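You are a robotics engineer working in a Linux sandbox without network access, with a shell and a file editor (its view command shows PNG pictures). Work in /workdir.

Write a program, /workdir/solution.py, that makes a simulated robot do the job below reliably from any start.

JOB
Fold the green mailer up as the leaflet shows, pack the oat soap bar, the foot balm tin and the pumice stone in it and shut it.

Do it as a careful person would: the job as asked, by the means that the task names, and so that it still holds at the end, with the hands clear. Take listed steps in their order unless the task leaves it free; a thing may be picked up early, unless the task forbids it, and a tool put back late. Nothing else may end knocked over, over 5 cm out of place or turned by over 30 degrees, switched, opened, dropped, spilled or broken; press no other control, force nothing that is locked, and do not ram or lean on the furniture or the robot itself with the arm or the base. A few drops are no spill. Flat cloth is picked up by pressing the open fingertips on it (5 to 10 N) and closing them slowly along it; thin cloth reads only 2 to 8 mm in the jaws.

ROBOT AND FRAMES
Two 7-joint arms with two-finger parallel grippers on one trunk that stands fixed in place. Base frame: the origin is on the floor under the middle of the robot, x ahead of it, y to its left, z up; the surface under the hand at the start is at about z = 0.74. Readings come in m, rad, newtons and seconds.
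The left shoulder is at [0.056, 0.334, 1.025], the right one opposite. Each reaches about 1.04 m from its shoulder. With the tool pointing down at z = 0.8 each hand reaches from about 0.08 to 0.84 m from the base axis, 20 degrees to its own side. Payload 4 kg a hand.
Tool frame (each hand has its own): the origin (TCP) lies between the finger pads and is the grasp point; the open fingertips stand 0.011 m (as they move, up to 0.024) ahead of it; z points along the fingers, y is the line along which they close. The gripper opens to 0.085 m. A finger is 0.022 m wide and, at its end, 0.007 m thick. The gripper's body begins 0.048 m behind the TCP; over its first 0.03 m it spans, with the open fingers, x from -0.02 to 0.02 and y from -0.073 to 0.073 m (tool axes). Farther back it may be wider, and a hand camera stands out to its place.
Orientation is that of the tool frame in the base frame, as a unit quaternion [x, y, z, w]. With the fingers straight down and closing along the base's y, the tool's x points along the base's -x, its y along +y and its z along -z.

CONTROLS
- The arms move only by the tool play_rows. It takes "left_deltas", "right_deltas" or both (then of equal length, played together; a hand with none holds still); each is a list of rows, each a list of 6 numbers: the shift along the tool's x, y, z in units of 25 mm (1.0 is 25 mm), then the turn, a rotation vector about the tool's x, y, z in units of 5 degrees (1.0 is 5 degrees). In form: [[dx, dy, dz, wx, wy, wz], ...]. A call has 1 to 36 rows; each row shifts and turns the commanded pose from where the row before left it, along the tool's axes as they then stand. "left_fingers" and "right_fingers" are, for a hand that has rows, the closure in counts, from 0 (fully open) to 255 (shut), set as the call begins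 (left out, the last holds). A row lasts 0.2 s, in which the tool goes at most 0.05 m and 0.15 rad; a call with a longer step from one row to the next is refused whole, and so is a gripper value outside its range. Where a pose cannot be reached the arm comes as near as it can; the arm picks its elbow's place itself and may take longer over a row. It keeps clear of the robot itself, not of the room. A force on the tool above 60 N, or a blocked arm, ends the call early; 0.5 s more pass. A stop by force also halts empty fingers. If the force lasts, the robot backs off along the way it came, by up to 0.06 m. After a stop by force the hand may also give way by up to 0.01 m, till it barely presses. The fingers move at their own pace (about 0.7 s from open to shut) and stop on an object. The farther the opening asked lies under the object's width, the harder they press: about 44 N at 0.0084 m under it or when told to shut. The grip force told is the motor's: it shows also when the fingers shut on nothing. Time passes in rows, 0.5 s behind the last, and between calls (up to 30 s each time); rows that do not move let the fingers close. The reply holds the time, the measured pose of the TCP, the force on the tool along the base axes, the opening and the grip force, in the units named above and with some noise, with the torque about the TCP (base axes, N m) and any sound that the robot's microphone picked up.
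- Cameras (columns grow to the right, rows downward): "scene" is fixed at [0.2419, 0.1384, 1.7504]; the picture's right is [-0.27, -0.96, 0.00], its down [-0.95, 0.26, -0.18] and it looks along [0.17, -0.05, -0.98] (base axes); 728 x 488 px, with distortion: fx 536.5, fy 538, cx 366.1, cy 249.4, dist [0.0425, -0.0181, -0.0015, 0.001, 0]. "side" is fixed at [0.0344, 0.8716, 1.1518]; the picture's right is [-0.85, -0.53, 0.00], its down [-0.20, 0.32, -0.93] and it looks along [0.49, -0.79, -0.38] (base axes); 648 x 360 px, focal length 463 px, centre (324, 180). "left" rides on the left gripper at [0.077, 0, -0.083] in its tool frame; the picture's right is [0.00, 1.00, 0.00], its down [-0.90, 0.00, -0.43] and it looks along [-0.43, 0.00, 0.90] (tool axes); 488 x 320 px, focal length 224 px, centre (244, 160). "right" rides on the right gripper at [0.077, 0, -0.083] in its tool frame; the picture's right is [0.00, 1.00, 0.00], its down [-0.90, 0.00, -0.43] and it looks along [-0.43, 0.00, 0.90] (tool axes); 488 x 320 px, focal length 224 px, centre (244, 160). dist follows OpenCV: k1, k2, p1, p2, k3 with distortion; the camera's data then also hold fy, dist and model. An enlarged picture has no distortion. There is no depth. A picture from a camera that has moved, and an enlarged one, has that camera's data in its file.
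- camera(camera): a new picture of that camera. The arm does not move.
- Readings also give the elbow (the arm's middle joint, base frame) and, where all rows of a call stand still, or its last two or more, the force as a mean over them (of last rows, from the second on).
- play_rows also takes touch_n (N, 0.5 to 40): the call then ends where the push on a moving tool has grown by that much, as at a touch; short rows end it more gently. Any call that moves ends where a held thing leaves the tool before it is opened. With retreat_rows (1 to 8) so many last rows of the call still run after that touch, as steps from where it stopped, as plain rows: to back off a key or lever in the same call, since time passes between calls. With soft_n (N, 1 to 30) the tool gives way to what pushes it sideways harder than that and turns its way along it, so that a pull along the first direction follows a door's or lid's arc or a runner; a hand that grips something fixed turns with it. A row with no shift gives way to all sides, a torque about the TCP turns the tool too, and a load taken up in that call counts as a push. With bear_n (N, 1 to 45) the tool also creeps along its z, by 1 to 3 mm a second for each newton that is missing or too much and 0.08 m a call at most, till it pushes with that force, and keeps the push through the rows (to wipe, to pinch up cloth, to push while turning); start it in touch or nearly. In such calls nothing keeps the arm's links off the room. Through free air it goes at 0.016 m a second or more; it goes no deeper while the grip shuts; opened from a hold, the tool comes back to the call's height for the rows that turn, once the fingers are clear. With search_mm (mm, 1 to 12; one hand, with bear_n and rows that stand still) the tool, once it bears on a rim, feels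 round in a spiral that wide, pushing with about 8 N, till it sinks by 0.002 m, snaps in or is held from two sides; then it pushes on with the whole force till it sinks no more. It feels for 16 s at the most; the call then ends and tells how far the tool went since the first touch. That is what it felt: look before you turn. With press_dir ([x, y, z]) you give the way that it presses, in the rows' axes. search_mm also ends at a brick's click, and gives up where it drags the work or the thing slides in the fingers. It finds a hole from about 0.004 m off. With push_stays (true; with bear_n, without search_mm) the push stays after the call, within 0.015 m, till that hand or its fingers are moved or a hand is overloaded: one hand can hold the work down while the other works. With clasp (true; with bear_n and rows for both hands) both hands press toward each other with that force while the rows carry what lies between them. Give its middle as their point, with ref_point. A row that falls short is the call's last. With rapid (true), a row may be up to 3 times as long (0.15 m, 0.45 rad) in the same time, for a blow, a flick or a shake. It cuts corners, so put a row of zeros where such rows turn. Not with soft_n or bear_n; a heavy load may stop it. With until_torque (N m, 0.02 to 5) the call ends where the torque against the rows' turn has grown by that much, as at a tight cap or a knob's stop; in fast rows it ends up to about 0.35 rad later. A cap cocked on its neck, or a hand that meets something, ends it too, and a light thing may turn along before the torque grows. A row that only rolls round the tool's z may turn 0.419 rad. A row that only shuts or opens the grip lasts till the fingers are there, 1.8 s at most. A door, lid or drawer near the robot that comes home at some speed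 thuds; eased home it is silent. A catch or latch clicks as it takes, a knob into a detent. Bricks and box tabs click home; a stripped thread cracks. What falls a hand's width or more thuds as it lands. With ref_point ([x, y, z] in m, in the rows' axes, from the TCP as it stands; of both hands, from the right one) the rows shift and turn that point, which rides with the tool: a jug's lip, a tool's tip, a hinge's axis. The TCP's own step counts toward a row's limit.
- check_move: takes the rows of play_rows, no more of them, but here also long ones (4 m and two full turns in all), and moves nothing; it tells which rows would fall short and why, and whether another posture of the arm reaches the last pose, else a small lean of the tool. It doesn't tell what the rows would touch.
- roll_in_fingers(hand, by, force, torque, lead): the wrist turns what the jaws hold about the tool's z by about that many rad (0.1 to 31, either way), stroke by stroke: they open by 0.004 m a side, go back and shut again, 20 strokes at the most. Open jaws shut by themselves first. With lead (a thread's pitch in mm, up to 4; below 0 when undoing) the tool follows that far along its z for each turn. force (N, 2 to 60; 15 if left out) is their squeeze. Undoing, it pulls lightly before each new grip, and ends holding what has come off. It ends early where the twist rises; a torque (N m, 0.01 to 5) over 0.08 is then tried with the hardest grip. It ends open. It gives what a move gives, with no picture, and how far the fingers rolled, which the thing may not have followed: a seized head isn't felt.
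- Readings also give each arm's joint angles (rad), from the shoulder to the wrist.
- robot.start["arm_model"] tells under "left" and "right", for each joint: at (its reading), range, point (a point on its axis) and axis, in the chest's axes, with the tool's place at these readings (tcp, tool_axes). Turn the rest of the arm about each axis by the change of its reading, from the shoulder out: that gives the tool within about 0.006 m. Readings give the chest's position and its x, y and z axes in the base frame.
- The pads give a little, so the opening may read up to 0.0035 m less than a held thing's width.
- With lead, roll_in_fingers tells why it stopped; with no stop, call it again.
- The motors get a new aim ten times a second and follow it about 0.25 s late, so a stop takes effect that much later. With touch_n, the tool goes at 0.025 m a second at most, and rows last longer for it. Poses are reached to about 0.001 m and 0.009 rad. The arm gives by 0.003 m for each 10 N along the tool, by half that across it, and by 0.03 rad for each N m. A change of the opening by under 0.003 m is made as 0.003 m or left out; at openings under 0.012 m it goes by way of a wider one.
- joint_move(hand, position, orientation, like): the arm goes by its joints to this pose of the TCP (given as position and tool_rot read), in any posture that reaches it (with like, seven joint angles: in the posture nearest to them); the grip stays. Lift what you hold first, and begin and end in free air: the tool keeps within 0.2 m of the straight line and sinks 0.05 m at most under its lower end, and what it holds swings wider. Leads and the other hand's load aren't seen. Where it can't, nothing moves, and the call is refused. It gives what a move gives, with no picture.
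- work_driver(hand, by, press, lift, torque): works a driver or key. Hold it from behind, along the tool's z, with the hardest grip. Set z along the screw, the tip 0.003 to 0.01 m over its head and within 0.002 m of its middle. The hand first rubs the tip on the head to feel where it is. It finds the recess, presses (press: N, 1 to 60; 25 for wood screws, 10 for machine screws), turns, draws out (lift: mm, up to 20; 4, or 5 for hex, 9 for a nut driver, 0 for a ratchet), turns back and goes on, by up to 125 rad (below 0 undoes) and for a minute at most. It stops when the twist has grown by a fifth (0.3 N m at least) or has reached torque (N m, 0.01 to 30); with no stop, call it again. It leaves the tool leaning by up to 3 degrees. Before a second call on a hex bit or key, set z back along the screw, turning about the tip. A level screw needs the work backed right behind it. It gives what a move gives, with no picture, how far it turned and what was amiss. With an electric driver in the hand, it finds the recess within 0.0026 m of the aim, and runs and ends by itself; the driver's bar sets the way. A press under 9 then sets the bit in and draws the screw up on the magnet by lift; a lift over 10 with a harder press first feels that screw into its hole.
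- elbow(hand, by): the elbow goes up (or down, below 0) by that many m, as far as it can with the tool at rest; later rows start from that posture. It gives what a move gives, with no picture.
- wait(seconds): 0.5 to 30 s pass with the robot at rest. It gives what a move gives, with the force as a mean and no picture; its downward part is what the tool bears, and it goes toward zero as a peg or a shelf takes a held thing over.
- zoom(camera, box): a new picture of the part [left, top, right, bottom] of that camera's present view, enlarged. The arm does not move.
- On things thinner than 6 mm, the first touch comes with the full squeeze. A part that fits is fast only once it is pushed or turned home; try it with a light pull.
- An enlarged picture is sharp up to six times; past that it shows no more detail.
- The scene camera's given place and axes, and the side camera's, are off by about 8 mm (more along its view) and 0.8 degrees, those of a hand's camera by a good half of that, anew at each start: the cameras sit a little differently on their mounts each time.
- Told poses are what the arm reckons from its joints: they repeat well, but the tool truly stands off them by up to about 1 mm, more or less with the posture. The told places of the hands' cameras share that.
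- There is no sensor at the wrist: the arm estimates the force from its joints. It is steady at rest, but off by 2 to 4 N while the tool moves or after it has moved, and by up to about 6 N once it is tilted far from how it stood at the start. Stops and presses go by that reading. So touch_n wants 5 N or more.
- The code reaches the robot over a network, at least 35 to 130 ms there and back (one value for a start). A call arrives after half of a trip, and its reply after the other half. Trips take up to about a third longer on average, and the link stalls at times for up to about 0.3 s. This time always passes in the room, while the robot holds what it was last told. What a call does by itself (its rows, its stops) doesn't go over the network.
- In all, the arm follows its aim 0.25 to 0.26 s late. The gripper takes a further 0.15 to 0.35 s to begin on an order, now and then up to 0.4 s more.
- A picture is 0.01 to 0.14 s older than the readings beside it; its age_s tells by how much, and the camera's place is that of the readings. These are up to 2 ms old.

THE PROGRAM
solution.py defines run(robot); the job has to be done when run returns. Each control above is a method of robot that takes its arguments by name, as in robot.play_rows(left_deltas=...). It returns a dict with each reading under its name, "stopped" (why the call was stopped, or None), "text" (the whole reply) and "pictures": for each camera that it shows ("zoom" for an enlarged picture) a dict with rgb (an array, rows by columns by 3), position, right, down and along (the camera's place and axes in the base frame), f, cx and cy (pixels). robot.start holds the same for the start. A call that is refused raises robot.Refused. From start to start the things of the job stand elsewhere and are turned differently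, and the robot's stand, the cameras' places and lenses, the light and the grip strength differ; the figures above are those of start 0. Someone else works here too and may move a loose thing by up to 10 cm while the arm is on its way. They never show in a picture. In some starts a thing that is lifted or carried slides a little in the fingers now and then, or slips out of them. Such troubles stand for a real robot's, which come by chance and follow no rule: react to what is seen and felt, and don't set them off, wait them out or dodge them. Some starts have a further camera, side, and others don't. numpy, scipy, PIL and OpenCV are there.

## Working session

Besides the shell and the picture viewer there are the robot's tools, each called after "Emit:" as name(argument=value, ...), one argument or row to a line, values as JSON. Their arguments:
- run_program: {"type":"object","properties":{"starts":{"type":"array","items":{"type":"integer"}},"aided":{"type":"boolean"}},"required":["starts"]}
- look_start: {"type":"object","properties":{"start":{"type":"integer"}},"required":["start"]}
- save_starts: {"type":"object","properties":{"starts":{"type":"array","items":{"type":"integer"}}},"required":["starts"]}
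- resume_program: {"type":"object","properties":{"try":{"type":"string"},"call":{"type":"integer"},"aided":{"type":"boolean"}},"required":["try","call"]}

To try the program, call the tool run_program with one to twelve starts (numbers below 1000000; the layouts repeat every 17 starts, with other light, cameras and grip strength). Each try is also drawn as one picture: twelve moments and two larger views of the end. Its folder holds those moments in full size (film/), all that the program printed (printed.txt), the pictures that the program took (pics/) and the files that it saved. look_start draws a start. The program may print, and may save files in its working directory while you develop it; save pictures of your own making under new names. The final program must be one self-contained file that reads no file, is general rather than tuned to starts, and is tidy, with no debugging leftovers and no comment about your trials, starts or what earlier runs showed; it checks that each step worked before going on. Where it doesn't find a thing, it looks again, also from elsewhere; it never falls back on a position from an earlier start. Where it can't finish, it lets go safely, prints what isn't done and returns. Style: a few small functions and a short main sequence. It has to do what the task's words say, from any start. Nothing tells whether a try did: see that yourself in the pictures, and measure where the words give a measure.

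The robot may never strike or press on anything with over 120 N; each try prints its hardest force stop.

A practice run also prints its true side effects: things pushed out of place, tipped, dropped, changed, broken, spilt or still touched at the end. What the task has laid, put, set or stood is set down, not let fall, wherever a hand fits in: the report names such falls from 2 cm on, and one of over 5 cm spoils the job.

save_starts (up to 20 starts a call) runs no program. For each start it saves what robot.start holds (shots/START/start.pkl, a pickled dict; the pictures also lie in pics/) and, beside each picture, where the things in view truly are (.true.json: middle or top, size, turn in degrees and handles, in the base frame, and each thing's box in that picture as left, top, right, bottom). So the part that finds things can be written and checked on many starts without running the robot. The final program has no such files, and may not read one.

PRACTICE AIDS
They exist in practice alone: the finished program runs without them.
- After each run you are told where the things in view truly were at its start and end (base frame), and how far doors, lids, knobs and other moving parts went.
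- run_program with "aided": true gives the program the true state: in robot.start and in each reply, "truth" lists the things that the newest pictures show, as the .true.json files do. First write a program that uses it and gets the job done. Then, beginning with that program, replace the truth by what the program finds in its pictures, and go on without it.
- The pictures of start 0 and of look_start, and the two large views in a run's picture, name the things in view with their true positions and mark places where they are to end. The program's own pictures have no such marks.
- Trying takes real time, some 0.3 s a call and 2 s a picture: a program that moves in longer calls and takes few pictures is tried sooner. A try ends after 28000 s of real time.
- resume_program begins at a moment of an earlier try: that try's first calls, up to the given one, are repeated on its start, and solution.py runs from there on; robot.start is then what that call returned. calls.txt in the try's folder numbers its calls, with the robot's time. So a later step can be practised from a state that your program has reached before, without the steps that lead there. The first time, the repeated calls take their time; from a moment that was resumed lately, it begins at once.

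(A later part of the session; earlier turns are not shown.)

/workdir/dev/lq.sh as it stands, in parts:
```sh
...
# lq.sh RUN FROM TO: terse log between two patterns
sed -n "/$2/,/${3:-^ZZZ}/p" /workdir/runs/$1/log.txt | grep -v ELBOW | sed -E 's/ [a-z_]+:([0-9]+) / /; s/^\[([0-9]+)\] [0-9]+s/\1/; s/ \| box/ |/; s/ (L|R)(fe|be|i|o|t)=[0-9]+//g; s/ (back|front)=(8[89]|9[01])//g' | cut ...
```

Emit:
run_program(
  starts=[14,0,2,3,7,8],
  aided=true,
)

```text
start 14: the program ran to its end; ended at 272 s after 189 calls; force stops 0; side effects: none; picture: runs/040_start14/film.png
truly, at the start (base frame, m): green mailer middle [0.361, 0.229, 0.741], turned -84.0 degrees; oat soap bar middle [0.321, -0.154, 0.755], turned -68.0 degrees; green mailer inside top [0.365, 0.23, 0.743], turned -84.0 degrees; foot balm tin middle [0.393, -0.125, 0.754], turned -68.0 degrees; pumice stone middle [0.465, -0.096, 0.755], turned -68.0 degrees; gift tray middle [0.393, -0.125, 0.746], turned -68.0 degrees; green mailer left back ear middle [0.43, 0.346, 0.741], turned to 0.0 degrees (shut 90.0, open 0.0); green mailer back wall middle [0.444, 0.239, 0.741], turned to -0.0 degrees (shut 90.0, open 0.0); green mailer left lid wing middle [0.514, 0.345, 0.741], turned to 0.0 degrees (shut 90.0, open 0.0); green mailer left outer wall middle [0.348, 0.346, 0.741], turned to -0.0 degrees (shut 90.0, open 0.0); green mailer lid middle [0.525, 0.248, 0.741], turned to -0.0 degrees (shut 90.0, open 0.0); green mailer left wall top middle [0.344, 0.378, 0.741], turned to 0.0 degrees (shut 90.0, open 0.0); green mailer left inner wall middle [0.341, 0.41, 0.741], turned to 0.0 degrees (shut 90.0, open 0.0); green mailer right inner wall middle [0.381, 0.049, 0.741],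 turned to 0.0 degrees (shut 90.0, open 0.0); green mailer tuck flap middle [0.602, 0.256, 0.741], turned to -0.0 degrees (shut 90.0, open 0.0); green mailer left front ear middle [0.268, 0.328, 0.741], turned to -0.0 degrees (shut 90.0, open 0.0)
truly, at the end (base frame, m): green mailer middle [0.452, 0.21, 0.741], turned -90.0 degrees; oat soap bar middle [0.321, -0.154, 0.755], turned -68.0 degrees; green mailer inside top [0.456, 0.21, 0.743], turned -90.0 degrees; foot balm tin middle [0.393, -0.125, 0.754], turned -68.0 degrees; pumice stone middle [0.465, -0.096, 0.755], turned -68.0 degrees; green mailer right lid wing middle [0.507, 0.113, 0.853], turned to 0.0 degrees (shut 90.0, open 0.0); green mailer left lid wing middle [0.506, 0.309, 0.853], turned to 0.0 degrees (shut 90.0, open 0.0); green mailer left wall top middle [0.452, 0.296, 0.799], turned to 92.9 degrees (shut 90.0, open 0.0); green mailer right wall top middle [0.453, 0.125, 0.799], turned to 92.4 degrees (shut 90.0, open 0.0); green mailer left inner wall middle [0.452, 0.292, 0.771], turned to 86.4 degrees (shut 90.0, open 0.0); green mailer left outer wall middle [0.452, 0.299, 0.771], turned to 89.5 degrees (shut 90.0, open 0.0); green mailer right inner wall middle [0.453, 0.129, 0.771], turned to 86.9 degrees (shut 90.0, open 0.0); green mailer right outer wall middle [0.453, 0.122, 0.771], turned to 89.5 degrees (shut 90.0, open 0.0); green mailer left front ear middle [0.421, 0.295, 0.769], turned to 89.5 degrees (shut 90.0, open 0.0); green mailer right front ear middle [0.422, 0.125, 0.769], turned to 89.5 degrees (shut 90.0, open 0.0); green mailer left back ear middle [0.482, 0.296, 0.769], turned to 89.5 degrees (shut 90.0, open 0.0)
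truly, parts that move: green mailer left back ear turns from 90 (shut) to 0 (open) degrees: 0 at the start, 0 to 161.5 on the way, 89.5 at the end; green mailer back wall turns from 90 (shut) to 0 (open) degrees: -0 at the start, -0 to 89.2 on the way, 87.1 at the end; green mailer left lid wing turns from 90 (shut) to 0 (open) degrees: 0 at the start, 0 to 0 on the way, 0 at the end; green mailer left outer wall turns from 90 (shut) to 0 (open) degrees: -0 at the start, -0 to 90.4 on the way, 89.5 at the end; green mailer lid turns from 90 (shut) to 0 (open) degrees: -0 at the start, -0 to 8.3 on the way, 0.7 at the end; green mailer left wall top turns from 90 (shut) to 0 (open) degrees: 0 at the start, 0 to 99.3 on the way, 92.9 at the end; green mailer left inner wall turns from 90 (shut) to 0 (open) degrees: 0 at the start, 0 to 105.9 on the way, 86.4 at the end; green mailer right inner wall turns from 90 (shut) to 0 (open) degrees: 0 at the start, 0 to 106.9 on the way, 86.9 at the end
FAILED in finish_box at call 189: the four tabs of the side walls do not click

start 0: the program ran to its end; ended at 552 s after 362 calls; force stops 0; side effects: gift soap was dropped, not set down; gift pumice was dropped, not set down; oat soap bar was let fall 7 cm into its place; pumice stone was let fall 8 cm into its place; picture: runs/040_start0/film.png
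truly, at the start (base frame, m): green mailer middle [0.405, 0.232, 0.741], turned -72.0 degrees; oat soap bar middle [0.469, -0.124, 0.755], turned 89.0 degrees; green mailer inside top [0.409, 0.233, 0.743], turned -72.0 degrees; foot balm tin middle [0.391, -0.122, 0.754], turned 89.0 degrees; pumice stone middle [0.313, -0.12, 0.755], turned 89.0 degrees; green mailer left lid wing middle [0.533, 0.376, 0.741], turned to 0.0 degrees (shut 90.0, open 0.0); green mailer left back ear middle [0.45, 0.361, 0.741], turned to 0.0 degrees (shut 90.0, open 0.0); green mailer lid middle [0.562, 0.282, 0.741], turned to -0.0 degrees (shut 90.0, open 0.0); gift tray middle [0.391, -0.122, 0.746], turned 89.0 degrees; green mailer back wall middle [0.485, 0.258, 0.741], turned to -0.0 degrees (shut 90.0, open 0.0); green mailer tuck flap middle [0.636, 0.306, 0.741], turned to -0.0 degrees (shut 90.0, open 0.0); green mailer left outer wall middle [0.37, 0.344, 0.741], turned to -0.0 degrees (shut 90.0, open 0.0); green mailer left wall top middle [0.36, 0.375, 0.741], turned to 0.0 degrees (shut 90.0, open 0.0); green mailer right inner wall middle [0.461, 0.059, 0.741], turned to 0.0 degrees (shut 90.0, open 0.0); green mailer left inner wall middle [0.35, 0.405, 0.741], turned to 0.0 degrees (shut 90.0, open 0.0); green mailer right lid wing middle [0.592, 0.189, 0.741], turned to 0.0 degrees (shut 90.0, open 0.0)
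truly, at the end (base frame, m): green mailer middle [0.46, 0.224, 0.741], turned -83.0 degrees; oat soap bar middle [0.468, 0.173, 0.754], turned -174.0 degrees; green mailer inside top [0.464, 0.225, 0.743], turned -83.0 degrees; foot balm tin middle [0.443, 0.222, 0.754], turned 94.0 degrees; pumice stone middle [0.458, 0.271, 0.754], turned -173.0 degrees; green mailer right wall top middle [0.471, 0.139, 0.799], turned to 90.8 degrees (shut 90.0, open 0.0); green mailer lid middle [0.461, 0.224, 0.797], turned to 91.3 degrees (shut 90.0, open 0.0); green mailer front wall middle [0.406, 0.217, 0.77], turned to 89.2 degrees (shut 90.0, open 0.0); green mailer tuck flap middle [0.409, 0.218, 0.769], turned to 88.3 degrees (shut 90.0, open 0.0); green mailer right front ear middle [0.44, 0.136, 0.769], turned to 89.5 degrees (shut 90.0, open 0.0); green mailer right lid wing middle [0.47, 0.147, 0.776], turned to 88.9 degrees (shut 90.0, open 0.0); green mailer right inner wall middle [0.47, 0.143, 0.771], turned to 88.5 degrees (shut 90.0, open 0.0); green mailer right outer wall middle [0.471, 0.136, 0.771], turned to 89.5 degrees (shut 90.0, open 0.0); green mailer left wall top middle [0.45, 0.309, 0.799], turned to 92.7 degrees (shut 90.0, open 0.0); green mailer right back ear middle [0.5, 0.143, 0.769], turned to 89.5 degrees (shut 90.0, open 0.0); green mailer left outer wall middle [0.449, 0.312, 0.771], turned to 89.5 degrees (shut 90.0, open 0.0)
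truly, parts that move: green mailer left lid wing turns from 90 (shut) to 0 (open) degrees: 0 at the start, -0.8 to 154.7 on the way, 92.4 at the end; green mailer left back ear turns from 90 (shut) to 0 (open) degrees: 0 at the start, 0 to 163.1 on the way, 89.5 at the end; green mailer lid turns from 90 (shut) to 0 (open) degrees: -0 at the start, -0 to 91.3 on the way, 91.3 at the end; green mailer back wall turns from 90 (shut) to 0 (open) degrees: -0 at the start, -0 to 91.3 on the way, 91.3 at the end; green mailer tuck flap turns from 90 (shut) to 0 (open) degrees: -0 at the start, -2.4 to 116 on the way, 88.3 at the end; green mailer left outer wall turns from 90 (shut) to 0 (open) degrees: -0 at the start, -0 to 90.4 on the way, 89.5 at the end; green mailer left wall top turns from 90 (shut) to 0 (open) degrees: 0 at the start, 0 to 99.4 on the way, 92.7 at the end; green mailer right inner wall turns from 90 (shut) to 0 (open) degrees: 0 at the start, 0 to 107.9 on the way, 88.5 at the end
DONE

start 2: the program ran to its end; ended at 538 s after 367 calls; force stops 0; side effects: gift soap was dropped, not set down; oat soap bar was let fall 7 cm into its place; foot balm tin was let fall 4 cm into its place; picture: runs/040_start2/film.png
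truly, at the start (base frame, m): green mailer middle [0.327, 0.173, 0.741], turned -98.0 degrees; oat soap bar middle [0.364, -0.155, 0.755], turned -71.0 degrees; green mailer inside top [0.331, 0.172, 0.743], turned -98.0 degrees; foot balm tin middle [0.437, -0.129, 0.754], turned -71.0 degrees; pumice stone middle [0.511, -0.103, 0.755], turned -71.0 degrees; gift tray middle [0.437, -0.129, 0.746], turned -71.0 degrees; green mailer back wall middle [0.41, 0.161, 0.741], turned to -0.0 degrees (shut 90.0, open 0.0); green mailer lid middle [0.49, 0.15, 0.741], turned to -0.0 degrees (shut 90.0, open 0.0); green mailer left back ear middle [0.423, 0.269, 0.741], turned to 0.0 degrees (shut 90.0, open 0.0); green mailer left lid wing middle [0.504, 0.248, 0.741], turned to 0.0 degrees (shut 90.0, open 0.0); green mailer right lid wing middle [0.477, 0.053, 0.741], turned to 0.0 degrees (shut 90.0, open 0.0); green mailer right back ear middle [0.393, 0.054, 0.741], turned to 0.0 degrees (shut 90.0, open 0.0); green mailer left outer wall middle [0.343, 0.289, 0.741], turned to -0.0 degrees (shut 90.0, open 0.0); green mailer tuck flap middle [0.567, 0.14, 0.741], turned to -0.0 degrees (shut 90.0, open 0.0); green mailer left wall top middle [0.348, 0.321, 0.741], turned to 0.0 degrees (shut 90.0, open 0.0); green mailer right outer wall middle [0.311, 0.056, 0.741], turned to -0.0 degrees (shut 90.0, open 0.0)
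truly, at the end (base frame, m): green mailer middle [0.455, 0.219, 0.741], turned -83.0 degrees; oat soap bar middle [0.462, 0.169, 0.754], turned 6.0 degrees; green mailer inside top [0.459, 0.219, 0.743], turned -83.0 degrees; foot balm tin middle [0.437, 0.213, 0.754], turned -55.0 degrees; pumice stone middle [0.455, 0.268, 0.754], turned 6.0 degrees; green mailer right wall top middle [0.464, 0.134, 0.799], turned to 92.6 degrees (shut 90.0, open 0.0); green mailer lid middle [0.455, 0.219, 0.797], turned to 91.4 degrees (shut 90.0, open 0.0); green mailer front wall middle [0.401, 0.213, 0.77], turned to 89.3 degrees (shut 90.0, open 0.0); green mailer tuck flap middle [0.404, 0.213, 0.769], turned to 88.1 degrees (shut 90.0, open 0.0); green mailer right front ear middle [0.434, 0.131, 0.769], turned to 89.5 degrees (shut 90.0, open 0.0); green mailer right lid wing middle [0.464, 0.142, 0.776], turned to 88.9 degrees (shut 90.0, open 0.0); green mailer right inner wall middle [0.464, 0.138, 0.771], turned to 86.7 degrees (shut 90.0, open 0.0); green mailer right outer wall middle [0.465, 0.131, 0.771], turned to 89.5 degrees (shut 90.0, open 0.0); green mailer left wall top middle [0.445, 0.304, 0.8], turned to 89.9 degrees (shut 90.0, open 0.0); green mailer right back ear middle [0.494, 0.138, 0.769], turned to 89.5 degrees (shut 90.0, open 0.0); green mailer back wall middle [0.508, 0.225, 0.771], turned to 91.1 degrees (shut 90.0, open 0.0)
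truly, parts that move: green mailer back wall turns from 90 (shut) to 0 (open) degrees: -0 at the start, -0 to 91.3 on the way, 91.1 at the end; green mailer lid turns from 90 (shut) to 0 (open) degrees: -0 at the start, -0 to 91.4 on the way, 91.4 at the end; green mailer left back ear turns from 90 (shut) to 0 (open) degrees: 0 at the start, 0 to 161.1 on the way, 89.5 at the end; green mailer left lid wing turns from 90 (shut) to 0 (open) degrees: 0 at the start, -1.1 to 152.1 on the way, 90.2 at the end; green mailer right lid wing turns from 90 (shut) to 0 (open) degrees: 0 at the start, 0 to 128 on the way, 88.9 at the end; green mailer right back ear turns from 90 (shut) to 0 (open) degrees: 0 at the start, 0 to 160.4 on the way, 89.5 at the end; green mailer left outer wall turns from 90 (shut) to 0 (open) degrees: -0 at the start, -0 to 90.4 on the way, 89.5 at the end; green mailer tuck flap turns from 90 (shut) to 0 (open) degrees: -0 at the start, -1.4 to 118.7 on the way, 88.1 at the end
DONE

start 3: the program ran to its end; ended at 567 s after 406 calls; force stops 0; side effects: gift soap was dropped, not set down; gift pumice was dropped, not set down; oat soap bar was let fall 7 cm into its place; pumice stone was let fall 8 cm into its place; picture: runs/040_start3/film.png
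truly, at the start (base frame, m): green mailer middle [0.559, 0.158, 0.741], turned -29.0 degrees; oat soap bar middle [0.543, -0.148, 0.755], turned -120.0 degrees; green mailer inside top [0.561, 0.161, 0.743], turned -29.0 degrees; foot balm tin middle [0.61, -0.187, 0.754], turned -120.0 degrees; pumice stone middle [0.678, -0.226, 0.755], turned -120.0 degrees; green mailer left outer wall middle [0.456, 0.215, 0.741], turned to -0.0 degrees (shut 90.0, open 0.0); green mailer front wall middle [0.519, 0.085, 0.741], turned to 0.0 degrees (shut 90.0, open 0.0); green mailer left front ear middle [0.425, 0.139, 0.741], turned to -0.0 degrees (shut 90.0, open 0.0); green mailer back wall middle [0.6, 0.231, 0.741], turned to -0.0 degrees (shut 90.0, open 0.0); green mailer left wall top middle [0.428, 0.23, 0.741], turned to -0.0 degrees (shut 90.0, open 0.0); green mailer left back ear middle [0.504, 0.282, 0.741], turned to 0.0 degrees (shut 90.0, open 0.0); green mailer left inner wall middle [0.4, 0.246, 0.741], turned to 0.0 degrees (shut 90.0, open 0.0); green mailer right outer wall middle [0.662, 0.101, 0.741], turned to -0.0 degrees (shut 90.0, open 0.0); green mailer right front ear middle [0.615, 0.034, 0.741], turned to -0.0 degrees (shut 90.0, open 0.0); green mailer right back ear middle [0.694, 0.176, 0.741], turned to 0.0 degrees (shut 90.0, open 0.0); green mailer lid middle [0.639, 0.302, 0.741], turned to -0.0 degrees (shut 90.0, open 0.0)
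truly, at the end (base frame, m): green mailer middle [0.514, 0.218, 0.741], turned -80.0 degrees; oat soap bar middle [0.537, 0.168, 0.754], turned 16.0 degrees; green mailer inside top [0.518, 0.219, 0.743], turned -80.0 degrees; foot balm tin middle [0.506, 0.218, 0.754], turned -8.0 degrees; pumice stone middle [0.511, 0.267, 0.754], turned 9.0 degrees; green mailer tuck flap middle [0.466, 0.21, 0.804], turned to 102.0 degrees (shut 90.0, open 0.0); green mailer lid middle [0.517, 0.219, 0.814], turned to 72.5 degrees (shut 90.0, open 0.0); green mailer right lid wing middle [0.524, 0.141, 0.794], turned to 88.5 degrees (shut 90.0, open 0.0); green mailer right wall top middle [0.529, 0.134, 0.799], turned to 92.9 degrees (shut 90.0, open 0.0); green mailer front wall middle [0.461, 0.209, 0.77], turned to 89.4 degrees (shut 90.0, open 0.0); green mailer left wall top middle [0.5, 0.302, 0.799], turned to 91.4 degrees (shut 90.0, open 0.0); green mailer left outer wall middle [0.499, 0.305, 0.771], turned to 89.5 degrees (shut 90.0, open 0.0); green mailer right front ear middle [0.499, 0.129, 0.769], turned to 89.5 degrees (shut 90.0, open 0.0); green mailer left lid wing middle [0.497, 0.293, 0.794], turned to 91.9 degrees (shut 90.0, open 0.0); green mailer left front ear middle [0.47, 0.297, 0.769], turned to 89.5 degrees (shut 90.0, open 0.0); green mailer left inner wall middle [0.5, 0.298, 0.771], turned to 87.9 degrees (shut 90.0, open 0.0)
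truly, parts that move: green mailer left outer wall turns from 90 (shut) to 0 (open) degrees: -0 at the start, -0 to 90.4 on the way, 89.5 at the end; green mailer front wall turns from 90 (shut) to 0 (open) degrees: 0 at the start, 0 to 91.4 on the way, 89.4 at the end; green mailer left front ear turns from 90 (shut) to 0 (open) degrees: -0 at the start, -0 to 163.9 on the way, 89.5 at the end; green mailer back wall turns from 90 (shut) to 0 (open) degrees: -0 at the start, -0 to 91.3 on the way, 91.1 at the end; green mailer left wall top turns from 90 (shut) to 0 (open) degrees: -0 at the start, -0 to 95 on the way, 91.4 at the end; green mailer left back ear turns from 90 (shut) to 0 (open) degrees: 0 at the start, 0 to 160.6 on the way, 89.5 at the end; green mailer left inner wall turns from 90 (shut) to 0 (open) degrees: 0 at the start, 0 to 108.3 on the way, 87.9 at the end; green mailer right outer wall turns from 90 (shut) to 0 (open) degrees: -0 at the start, -0 to 90.5 on the way, 89.5 at the end
FAILED in shut_lid at call 406: the lid does not stay shut with its flap inside

start 7: the program ran to its end; ended at 473 s after 301 calls; force stops 0; side effects: gift tray was pushed out of place; gift mailer lid is still touched; gift mailer left dust is still touched; picture: runs/040_start7/film.png
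truly, at the start (base frame, m): green mailer middle [0.377, 0.326, 0.741], turned -72.0 degrees; oat soap bar middle [0.405, -0.039, 0.755], turned -89.0 degrees; green mailer inside top [0.381, 0.327, 0.743], turned -72.0 degrees; foot balm tin middle [0.483, -0.038, 0.754], turned -89.0 degrees; pumice stone middle [0.561, -0.037, 0.755], turned -89.0 degrees; green mailer left lid wing middle [0.504, 0.471, 0.741], turned to 0.0 degrees (shut 90.0, open 0.0); green mailer left back ear middle [0.421, 0.455, 0.741], turned to 0.0 degrees (shut 90.0, open 0.0); green mailer lid middle [0.534, 0.377, 0.741], turned to -0.0 degrees (shut 90.0, open 0.0); green mailer back wall middle [0.456, 0.352, 0.741], turned to -0.0 degrees (shut 90.0, open 0.0); green mailer left outer wall middle [0.341, 0.438, 0.741], turned to -0.0 degrees (shut 90.0, open 0.0); green mailer tuck flap middle [0.607, 0.401, 0.741], turned to -0.0 degrees (shut 90.0, open 0.0); green mailer left wall top middle [0.331, 0.468, 0.741], turned to 0.0 degrees (shut 90.0, open 0.0); green mailer left inner wall middle [0.321, 0.498, 0.741], turned to 0.0 degrees (shut 90.0, open 0.0); green mailer right lid wing middle [0.565, 0.284, 0.741], turned to 0.0 degrees (shut 90.0, open 0.0); green mailer right back ear middle [0.489, 0.248, 0.741], turned to 0.0 degrees (shut 90.0, open 0.0); green mailer left front ear middle [0.266, 0.404, 0.741], turned to -0.0 degrees (shut 90.0, open 0.0)
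truly, at the end (base frame, m): green mailer middle [0.48, 0.208, 0.742], turned -90.0 degrees; oat soap bar middle [0.484, 0.156, 0.755], turned -1.0 degrees; green mailer inside top [0.484, 0.208, 0.743], turned -90.0 degrees; foot balm tin middle [0.393, -0.011, 0.754], turned -140.0 degrees; pumice stone middle [0.477, -0.043, 0.755], turned -118.0 degrees; green mailer left lid wing middle [0.534, 0.307, 0.853], turned to -0.0 degrees (shut 90.0, open 0.0); green mailer lid middle [0.535, 0.208, 0.852], turned to 0.0 degrees (shut 90.0, open 0.0); green mailer left wall top middle [0.48, 0.293, 0.8], turned to 88.0 degrees (shut 90.0, open 0.0); green mailer tuck flap middle [0.534, 0.208, 0.93], turned to 1.4 degrees (shut 90.0, open 0.0); green mailer left back ear middle [0.51, 0.293, 0.769], turned to 89.5 degrees (shut 90.0, open 0.0); green mailer left inner wall middle [0.48, 0.29, 0.771], turned to 91.3 degrees (shut 90.0, open 0.0); green mailer left outer wall middle [0.48, 0.297, 0.771], turned to 89.5 degrees (shut 90.0, open 0.0); green mailer back wall middle [0.534, 0.209, 0.771], turned to 89.7 degrees (shut 90.0, open 0.0); green mailer left front ear middle [0.449, 0.293, 0.769], turned to 89.5 degrees (shut 90.0, open 0.0); gift tray middle [0.403, 0.036, 0.746], turned -118.0 degrees; green mailer right lid wing middle [0.536, 0.11, 0.853], turned to -0.8 degrees (shut 90.0, open 0.0)
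truly, parts that move: green mailer left lid wing turns from 90 (shut) to 0 (open) degrees: 0 at the start, -0.2 to 0.3 on the way, -0 at the end; green mailer left back ear turns from 90 (shut) to 0 (open) degrees: 0 at the start, 0 to 162 on the way, 89.5 at the end; green mailer lid turns from 90 (shut) to 0 (open) degrees: -0 at the start, -0 to 8 on the way, 0 at the end; green mailer back wall turns from 90 (shut) to 0 (open) degrees: -0 at the start, -0 to 89.7 on the way, 89.7 at the end; green mailer left outer wall turns from 90 (shut) to 0 (open) degrees: -0 at the start, -0 to 90.4 on the way, 89.5 at the end; green mailer tuck flap turns from 90 (shut) to 0 (open) degrees: -0 at the start, -0 to 2.1 on the way, 1.4 at the end; green mailer left wall top turns from 90 (shut) to 0 (open) degrees: 0 at the start, 0 to 99.3 on the way, 88 at the end; green mailer left inner wall turns from 90 (shut) to 0 (open) degrees: 0 at the start, 0 to 108.2 on the way, 91.3 at the end
FAILED in pack at call 301: the pumice stone cannot be picked up

start 8: the program ran to its end; ended at 331 s after 222 calls; force stops 0; side effects: gift mailer lid is still touched; gift mailer left dust is still touched; gift soap was dropped, not set down; oat soap bar was let fall 6 cm into its place; picture: runs/040_start8/film.png
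truly, at the start (base frame, m): green mailer middle [0.476, 0.163, 0.741], turned -70.0 degrees; oat soap bar middle [0.563, -0.139, 0.755], turned 87.0 degrees; green mailer inside top [0.48, 0.164, 0.743], turned -70.0 degrees; foot balm tin middle [0.485, -0.135, 0.754], turned 87.0 degrees; pumice stone middle [0.407, -0.132, 0.755], turned 87.0 degrees; green mailer left back ear middle [0.515, 0.293, 0.741], turned to 0.0 degrees (shut 90.0, open 0.0); green mailer left outer wall middle [0.436, 0.273, 0.741], turned to -0.0 degrees (shut 90.0, open 0.0); green mailer back wall middle [0.554, 0.191, 0.741], turned to -0.0 degrees (shut 90.0, open 0.0); gift tray middle [0.485, -0.135, 0.746], turned 87.0 degrees; green mailer left wall top middle [0.425, 0.304, 0.741], turned to 0.0 degrees (shut 90.0, open 0.0); green mailer left inner wall middle [0.414, 0.334, 0.741], turned to 0.0 degrees (shut 90.0, open 0.0); green mailer left front ear middle [0.362, 0.237, 0.741], turned to -0.0 degrees (shut 90.0, open 0.0); green mailer left lid wing middle [0.597, 0.311, 0.741], turned to 0.0 degrees (shut 90.0, open 0.0); green mailer front wall middle [0.398, 0.135, 0.741], turned to 0.0 degrees (shut 90.0, open 0.0); green mailer lid middle [0.63, 0.219, 0.741], turned to -0.0 degrees (shut 90.0, open 0.0); green mailer right back ear middle [0.59, 0.089, 0.741], turned to 0.0 degrees (shut 90.0, open 0.0)
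truly, at the end (base frame, m): green mailer middle [0.462, 0.21, 0.742], turned -90.0 degrees; oat soap bar middle [0.46, 0.092, 0.762], turned -171.0 degrees; green mailer inside top [0.466, 0.21, 0.743], turned -90.0 degrees; foot balm tin middle [0.485, -0.135, 0.754], turned 87.0 degrees; pumice stone middle [0.407, -0.132, 0.755], turned 87.0 degrees; green mailer left lid wing middle [0.517, 0.308, 0.853], turned to -0.3 degrees (shut 90.0, open 0.0); green mailer lid middle [0.517, 0.21, 0.852], turned to 0.9 degrees (shut 90.0, open 0.0); green mailer left wall top middle [0.463, 0.295, 0.8], turned to 92.6 degrees (shut 90.0, open 0.0); green mailer tuck flap middle [0.517, 0.209, 0.93], turned to -1.0 degrees (shut 90.0, open 0.0); green mailer left back ear middle [0.493, 0.295, 0.77], turned to 89.5 degrees (shut 90.0, open 0.0); green mailer left outer wall middle [0.463, 0.298, 0.771], turned to 89.5 degrees (shut 90.0, open 0.0); green mailer left inner wall middle [0.463, 0.291, 0.771], turned to 86.7 degrees (shut 90.0, open 0.0); green mailer back wall middle [0.517, 0.21, 0.771], turned to 89.3 degrees (shut 90.0, open 0.0); green mailer left front ear middle [0.432, 0.295, 0.77], turned to 89.5 degrees (shut 90.0, open 0.0); green mailer front wall middle [0.408, 0.21, 0.77], turned to 89.4 degrees (shut 90.0, open 0.0); green mailer right lid wing middle [0.517, 0.111, 0.853], turned to 0.0 degrees (shut 90.0, open 0.0)
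truly, parts that move: green mailer left back ear turns from 90 (shut) to 0 (open) degrees: 0 at the start, 0 to 161.6 on the way, 89.5 at the end; green mailer left outer wall turns from 90 (shut) to 0 (open) degrees: -0 at the start, -0 to 90.4 on the way, 89.5 at the end; green mailer back wall turns from 90 (shut) to 0 (open) degrees: -0 at the start, -0 to 89.3 on the way, 89.3 at the end; green mailer left wall top turns from 90 (shut) to 0 (open) degrees: 0 at the start, 0 to 98.6 on the way, 92.6 at the end; green mailer left inner wall turns from 90 (shut) to 0 (open) degrees: 0 at the start, 0 to 102 on the way, 86.7 at the end; green mailer left front ear turns from 90 (shut) to 0 (open) degrees: -0 at the start, -0 to 158.3 on the way, 89.5 at the end; green mailer left lid wing turns from 90 (shut) to 0 (open) degrees: 0 at the start, -0.6 to 0 on the way, -0.3 at the end; green mailer front wall turns from 90 (shut) to 0 (open) degrees: 0 at the start, 0 to 90.7 on the way, 89.4 at the end
FAILED in pack at call 222: the oat soap bar is not found
```

```bash
cd /workdir; sed -n '/^== roll_left_wall/,$p' runs/040_start14/log.txt | grep -v ELBOW | grep -E 'roll_side|press_top|heard|==' | sed -E 's/ [a-z_]+:([0-9]+) / /; s/^\[([0-9]+)\] [0-9]+s/\1/; s/ \| box [-0-9,]+/ |/; s/ (lid|tuck|[LR][bf]e|[LR]o|[LR]i)=[-0-9\/]+//g' | cut -c1-100 | sed -n '6,48p'; grep -n -i 'click' runs/040_start14/calls.txt | cut -c1-200 | head
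```

```text
130 |l [-71,-6,25] F[1,-1,2] g41/0 | back=88 front=90 Lt=99
131 |l [-78,-6,16] F[2,-1,3] g28/1 | front=90 Lt=99
132 |l [-82,-5,15] F[1,-1,5] g21/12 | front=90 Lt=85
133 |l [-85,-5,16] F[2,1,4] g14/8 | front=90 Lt=71
134 |l [-86,-6,15] F[-1,0,3] g10/6 | front=90 Lt=74
135 |l [-83,-6,12] F[-1,1,1] g17/0 | front=90 Lt=78
136 |l [-86,-6,13] F[2,2,1] g11/0 | front=90 Lt=79
137 |l [-86,-6,11] F[-1,-1,1] g9/4 | front=90 Lt=80
== roll_right_wall
    > heard: click, click
150 |r [222,-4,22] F[0,4,2] g0/22 | back=87 front=87 Lt=80 Rt=1
151 |r [125,-4,86] F[1,1,1] g0/22 | TILT2 front=87 Lt=80 Rt=5
152 |r [123,-4,86] F[1,2,0] g54/0 | Lt=80 Rt=5
153 |r [67,-5,35] F[0,2,2] g54/0 | front=87 Lt=80 Rt=99
154 |r [70,-4,24] F[-1,0,1] g41/1 | front=87 Lt=80 Rt=99
155 |r [76,-4,16] F[-1,1,1] g28/1 | front=87 Lt=80 Rt=99
156 |r [80,-4,16] F[-1,1,3] g20/8 | front=87 Lt=80 Rt=83
157 |r [84,-4,16] F[-1,1,4] g12/5 | front=87 Lt=80 Rt=70
158 |r [85,-4,15] F[1,1,4] g10/4 | front=87 Lt=80 Rt=78
159 |r [82,-4,11] F[2,0,0] g17/0 | front=87 Lt=80 Rt=79
160 |r [85,-4,11] F[1,0,-1] g12/0 | front=87 Lt=80 Rt=79
161 |r [84,-4,11] F[0,0,-1] g10/3 | front=89 Lt=80 Rt=81
    > heard: click, click
== finish_box
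168 |r [83,1,67] F[1,1,0] g0/21 | Lt=80 Rt=81
169 |r [82,1,64] F[2,0,13] g0/18 | Lt=80 Rt=82
170 |r [82,1,63] F[3,-1,17] g0/18 | Lt=80 Rt=86
171 |r [82,1,63] F[4,-1,21] g0/18 | Lt=80 Rt=90
172 |r [82,1,63] F[5,-2,26] g0/18 | Lt=80 Rt=94
173 |r [83,1,101] F[1,1,-1] g0/21 | Lt=80 Rt=92
174 |l [-85,-1,67] F[-1,0,1] g0/21 | Lt=80 Rt=92
175 |l [-83,-1,63] F[-1,-2,21] g0/18 | Lt=90 Rt=92
176 |l [-83,-1,63] F[-1,-4,27] g0/18 | Lt=94 Rt=92
177 |l [-84,-2,101] F[0,0,-2] g0/22 | Lt=93 Rt=92
178 |r [84,1,66] F[2,1,0] g0/21 | Lt=93 Rt=92
179 |r [83,1,63] F[3,1,12] g0/18 | Lt=93 Rt=92
180 |r [83,1,63] F[5,0,17] g0/18 | Lt=93 Rt=92
181 |r [83,1,63] F[6,-1,22] g0/18 | Lt=93 Rt=92
182 |r [83,1,63] F[8,-2,27] g0/18 | Lt=93 Rt=93
183 |r [84,1,101] F[0,1,-2] g0/22 | Lt=93 Rt=92
184 |l [-84,-1,67] F[-1,1,0] g0/22 | Lt=93 Rt=92
185 |l [-84,-1,63] F[1,-2,20] g0/18 | Lt=93 Rt=92
186 |l [-84,-1,63] F[-1,-2,27] g0/18 | Lt=94 Rt=92
```

```bash
cd /workdir && for s in 0 2 3 7 8; do echo "## $s"; grep -E 'DROP|NEW|FIND.*None|FAILED| drag:.*F' runs/040_start$s/log.txt | sed -E 's/^\[([0-9]+)\] [0-9]+s drag:[0-9]+ \|r (\[[-0-9,]+\]).*/d\1\2/; s/ +/ /g' | awk '/^d[0-9]/{printf "%s ",$0; next}{print}' | cut -c1-210; done
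```

```text
## 0
 DROP oat soap bar at 70
 NEW[196] [59.4 1. ] oat [53, -4, 25]y91t90
d197[55,8,104] d198[54,7,49] d199[9,9,45] d200[9,9,116]  NEW[209] [27.3 -0.6] oat [25, -1, 15]y87t180
d210[23,8,101] d211[22,7,28] d212[9,11,28] d213[9,11,94]  NEW[227] [53.4 5.5] oat [51, 5, 15]y90t180
 DROP pumice stone at 10
 NEW[243] [ 1. -6.3] oat [51, 4, 15]y89t180 pumi[-1, -4, 14]y85t0
d244[-5,1,103] d245[-5,1,27] d246[-22,10,27] d247[-22,10,94]  NEW[261] [-46.2 6.2] oat [52, 4, 15]y89t180 pumi[-46, 5, 14]y90t0
 DROP foot balm tin at 108
 NEW[277] None oat [51, 5, 15]y89t180 pumi[-46, 5, 14]y90t0
 NEW[294] [ 2.1 -18.2] oat [51, 2, 15]y89t180 pumi[-46, 4, 14]y90t0 foot[1, -16, 14]y177t0
## 2
 DROP oat soap bar at 35
 NEW[203] [21.5 1.2] oat [19, 1, 15]y89t0
d204[16,9,104] d205[16,8,28] d206[8,11,28] d207[8,9,95]  NEW[221] [53.3 4.2] oat [50, 4, 15]y90t0
 DROP pumice stone at 130
 NEW[236] None oat [50, 4, 15]y90t0 pumi[129, -5, 11]y81t0
 FIND[238] pumice stone None true [441. 81. 751.] -9.0 tilt0
d241[124,0,102] d242[124,0,24] d243[168,-4,24] d244[170,-4,92]  FIND[248] pumice stone None true [437. 37. 751.] -4.0 tilt0
 FIND[251] pumice stone None true [437. 37. 751.] -4.0 tilt0
 NEW[269] [-45.8 8. ] oat [51, 5, 15]y90t0 pumi[-48, 7, 14]y90t0
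 DROP foot balm tin at 70
 NEW[284] [ 60.7 -12.6] oat [51, 6, 15]y90t0 pumi[-47, 7, 14]y90t0 foot[55, -18, 37]y18t0
d285[56,-5,103] d286[55,-5,49] d287[-5,-7,46] d288[-5,-6,116]  NEW[299] [ 5.3 -18.7] oat [51, 3, 15]y90t0 pumi[-47, 5, 14]y90t0 foot[5, -17, 14]y29t0
## 3
 DROP oat soap bar at 70
 NEW[224] [47.7 -3.1] oat [53, -7, 25]y94t90
d225[43,5,103] d226[42,5,49] d227[9,11,45] d228[8,11,115]  NEW[237] [ 15.9 -10.1] oat [22, -1, 15]y93t180
d238[12,-2,102] d239[11,-3,28] d240[9,9,28] d241[9,9,95]  NEW[255] [41.5 2.8] oat [52, 15, 15]y96t179
 DROP pumice stone at 10
 NEW[270] [ 2.4 -6.5] oat [53, 14, 15]y97t180 pumi[1, -6, 14]y90t0
d271[-3,1,102] d272[-3,1,27] d273[-21,11,27] d274[-21,10,93]  NEW[288] [-43.2 3.9] oat [52, 14, 15]y96t180 pumi[-46, 3, 14]y91t0
 DROP foot balm tin at 108
 NEW[313] None oat [53, 14, 15]y97t180 pumi[-42, 4, 14]y93t0
 NEW[331] [ 1.1 -9.3] oat [53, 14, 15]y97t180 pumi[-45, 2, 14]y92t0 foot[-1, -14, 23]y74t31
FAILED in shut_lid at call 406: the lid does not stay shut with its flap inside
## 7
 DROP oat soap bar at 130
 NEW[200] None oat [113, 1, 11]y91t0
 FIND[202] oat soap bar None true [480. 95. 751.] 1.0 tilt0
 FIND[204] oat soap bar None true [480. 95. 751.] 1.0 tilt0
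 FIND[207] oat soap bar None true [480. 95. 751.] 1.0 tilt0
d210[106,4,102] d211[107,4,26] d212[168,-3,26] d213[170,-3,93]  NEW[232] [28.2 1.1] oat [26, 0, 15]y79t0
d233[23,9,102] d234[23,9,29] d235[9,11,28] d236[9,10,95]  NEW[250] [54.7 3.4] oat [52, 4, 15]y89t0
FAILED in pack at call 301: the pumice stone cannot be picked up
## 8
 DROP oat soap bar at 130
 NEW[208] None oat [118, -3, 22]y99t90
 FIND[210] oat soap bar None true [460. 92. 762.] -171.0 tilt90
 FIND[212] oat soap bar None true [460. 92. 762.] -171.0 tilt90
 FIND[215] oat soap bar None true [460. 92. 762.] -171.0 tilt90
 FIND[217] oat soap bar None true [460. 92. 762.] -171.0 tilt90
 FIND[219] oat soap bar None true [460. 92. 762.] -171.0 tilt90
 FIND[222] oat soap bar None true [460. 92. 762.] -171.0 tilt90
FAILED in pack at call 222: the oat soap bar is not found
```

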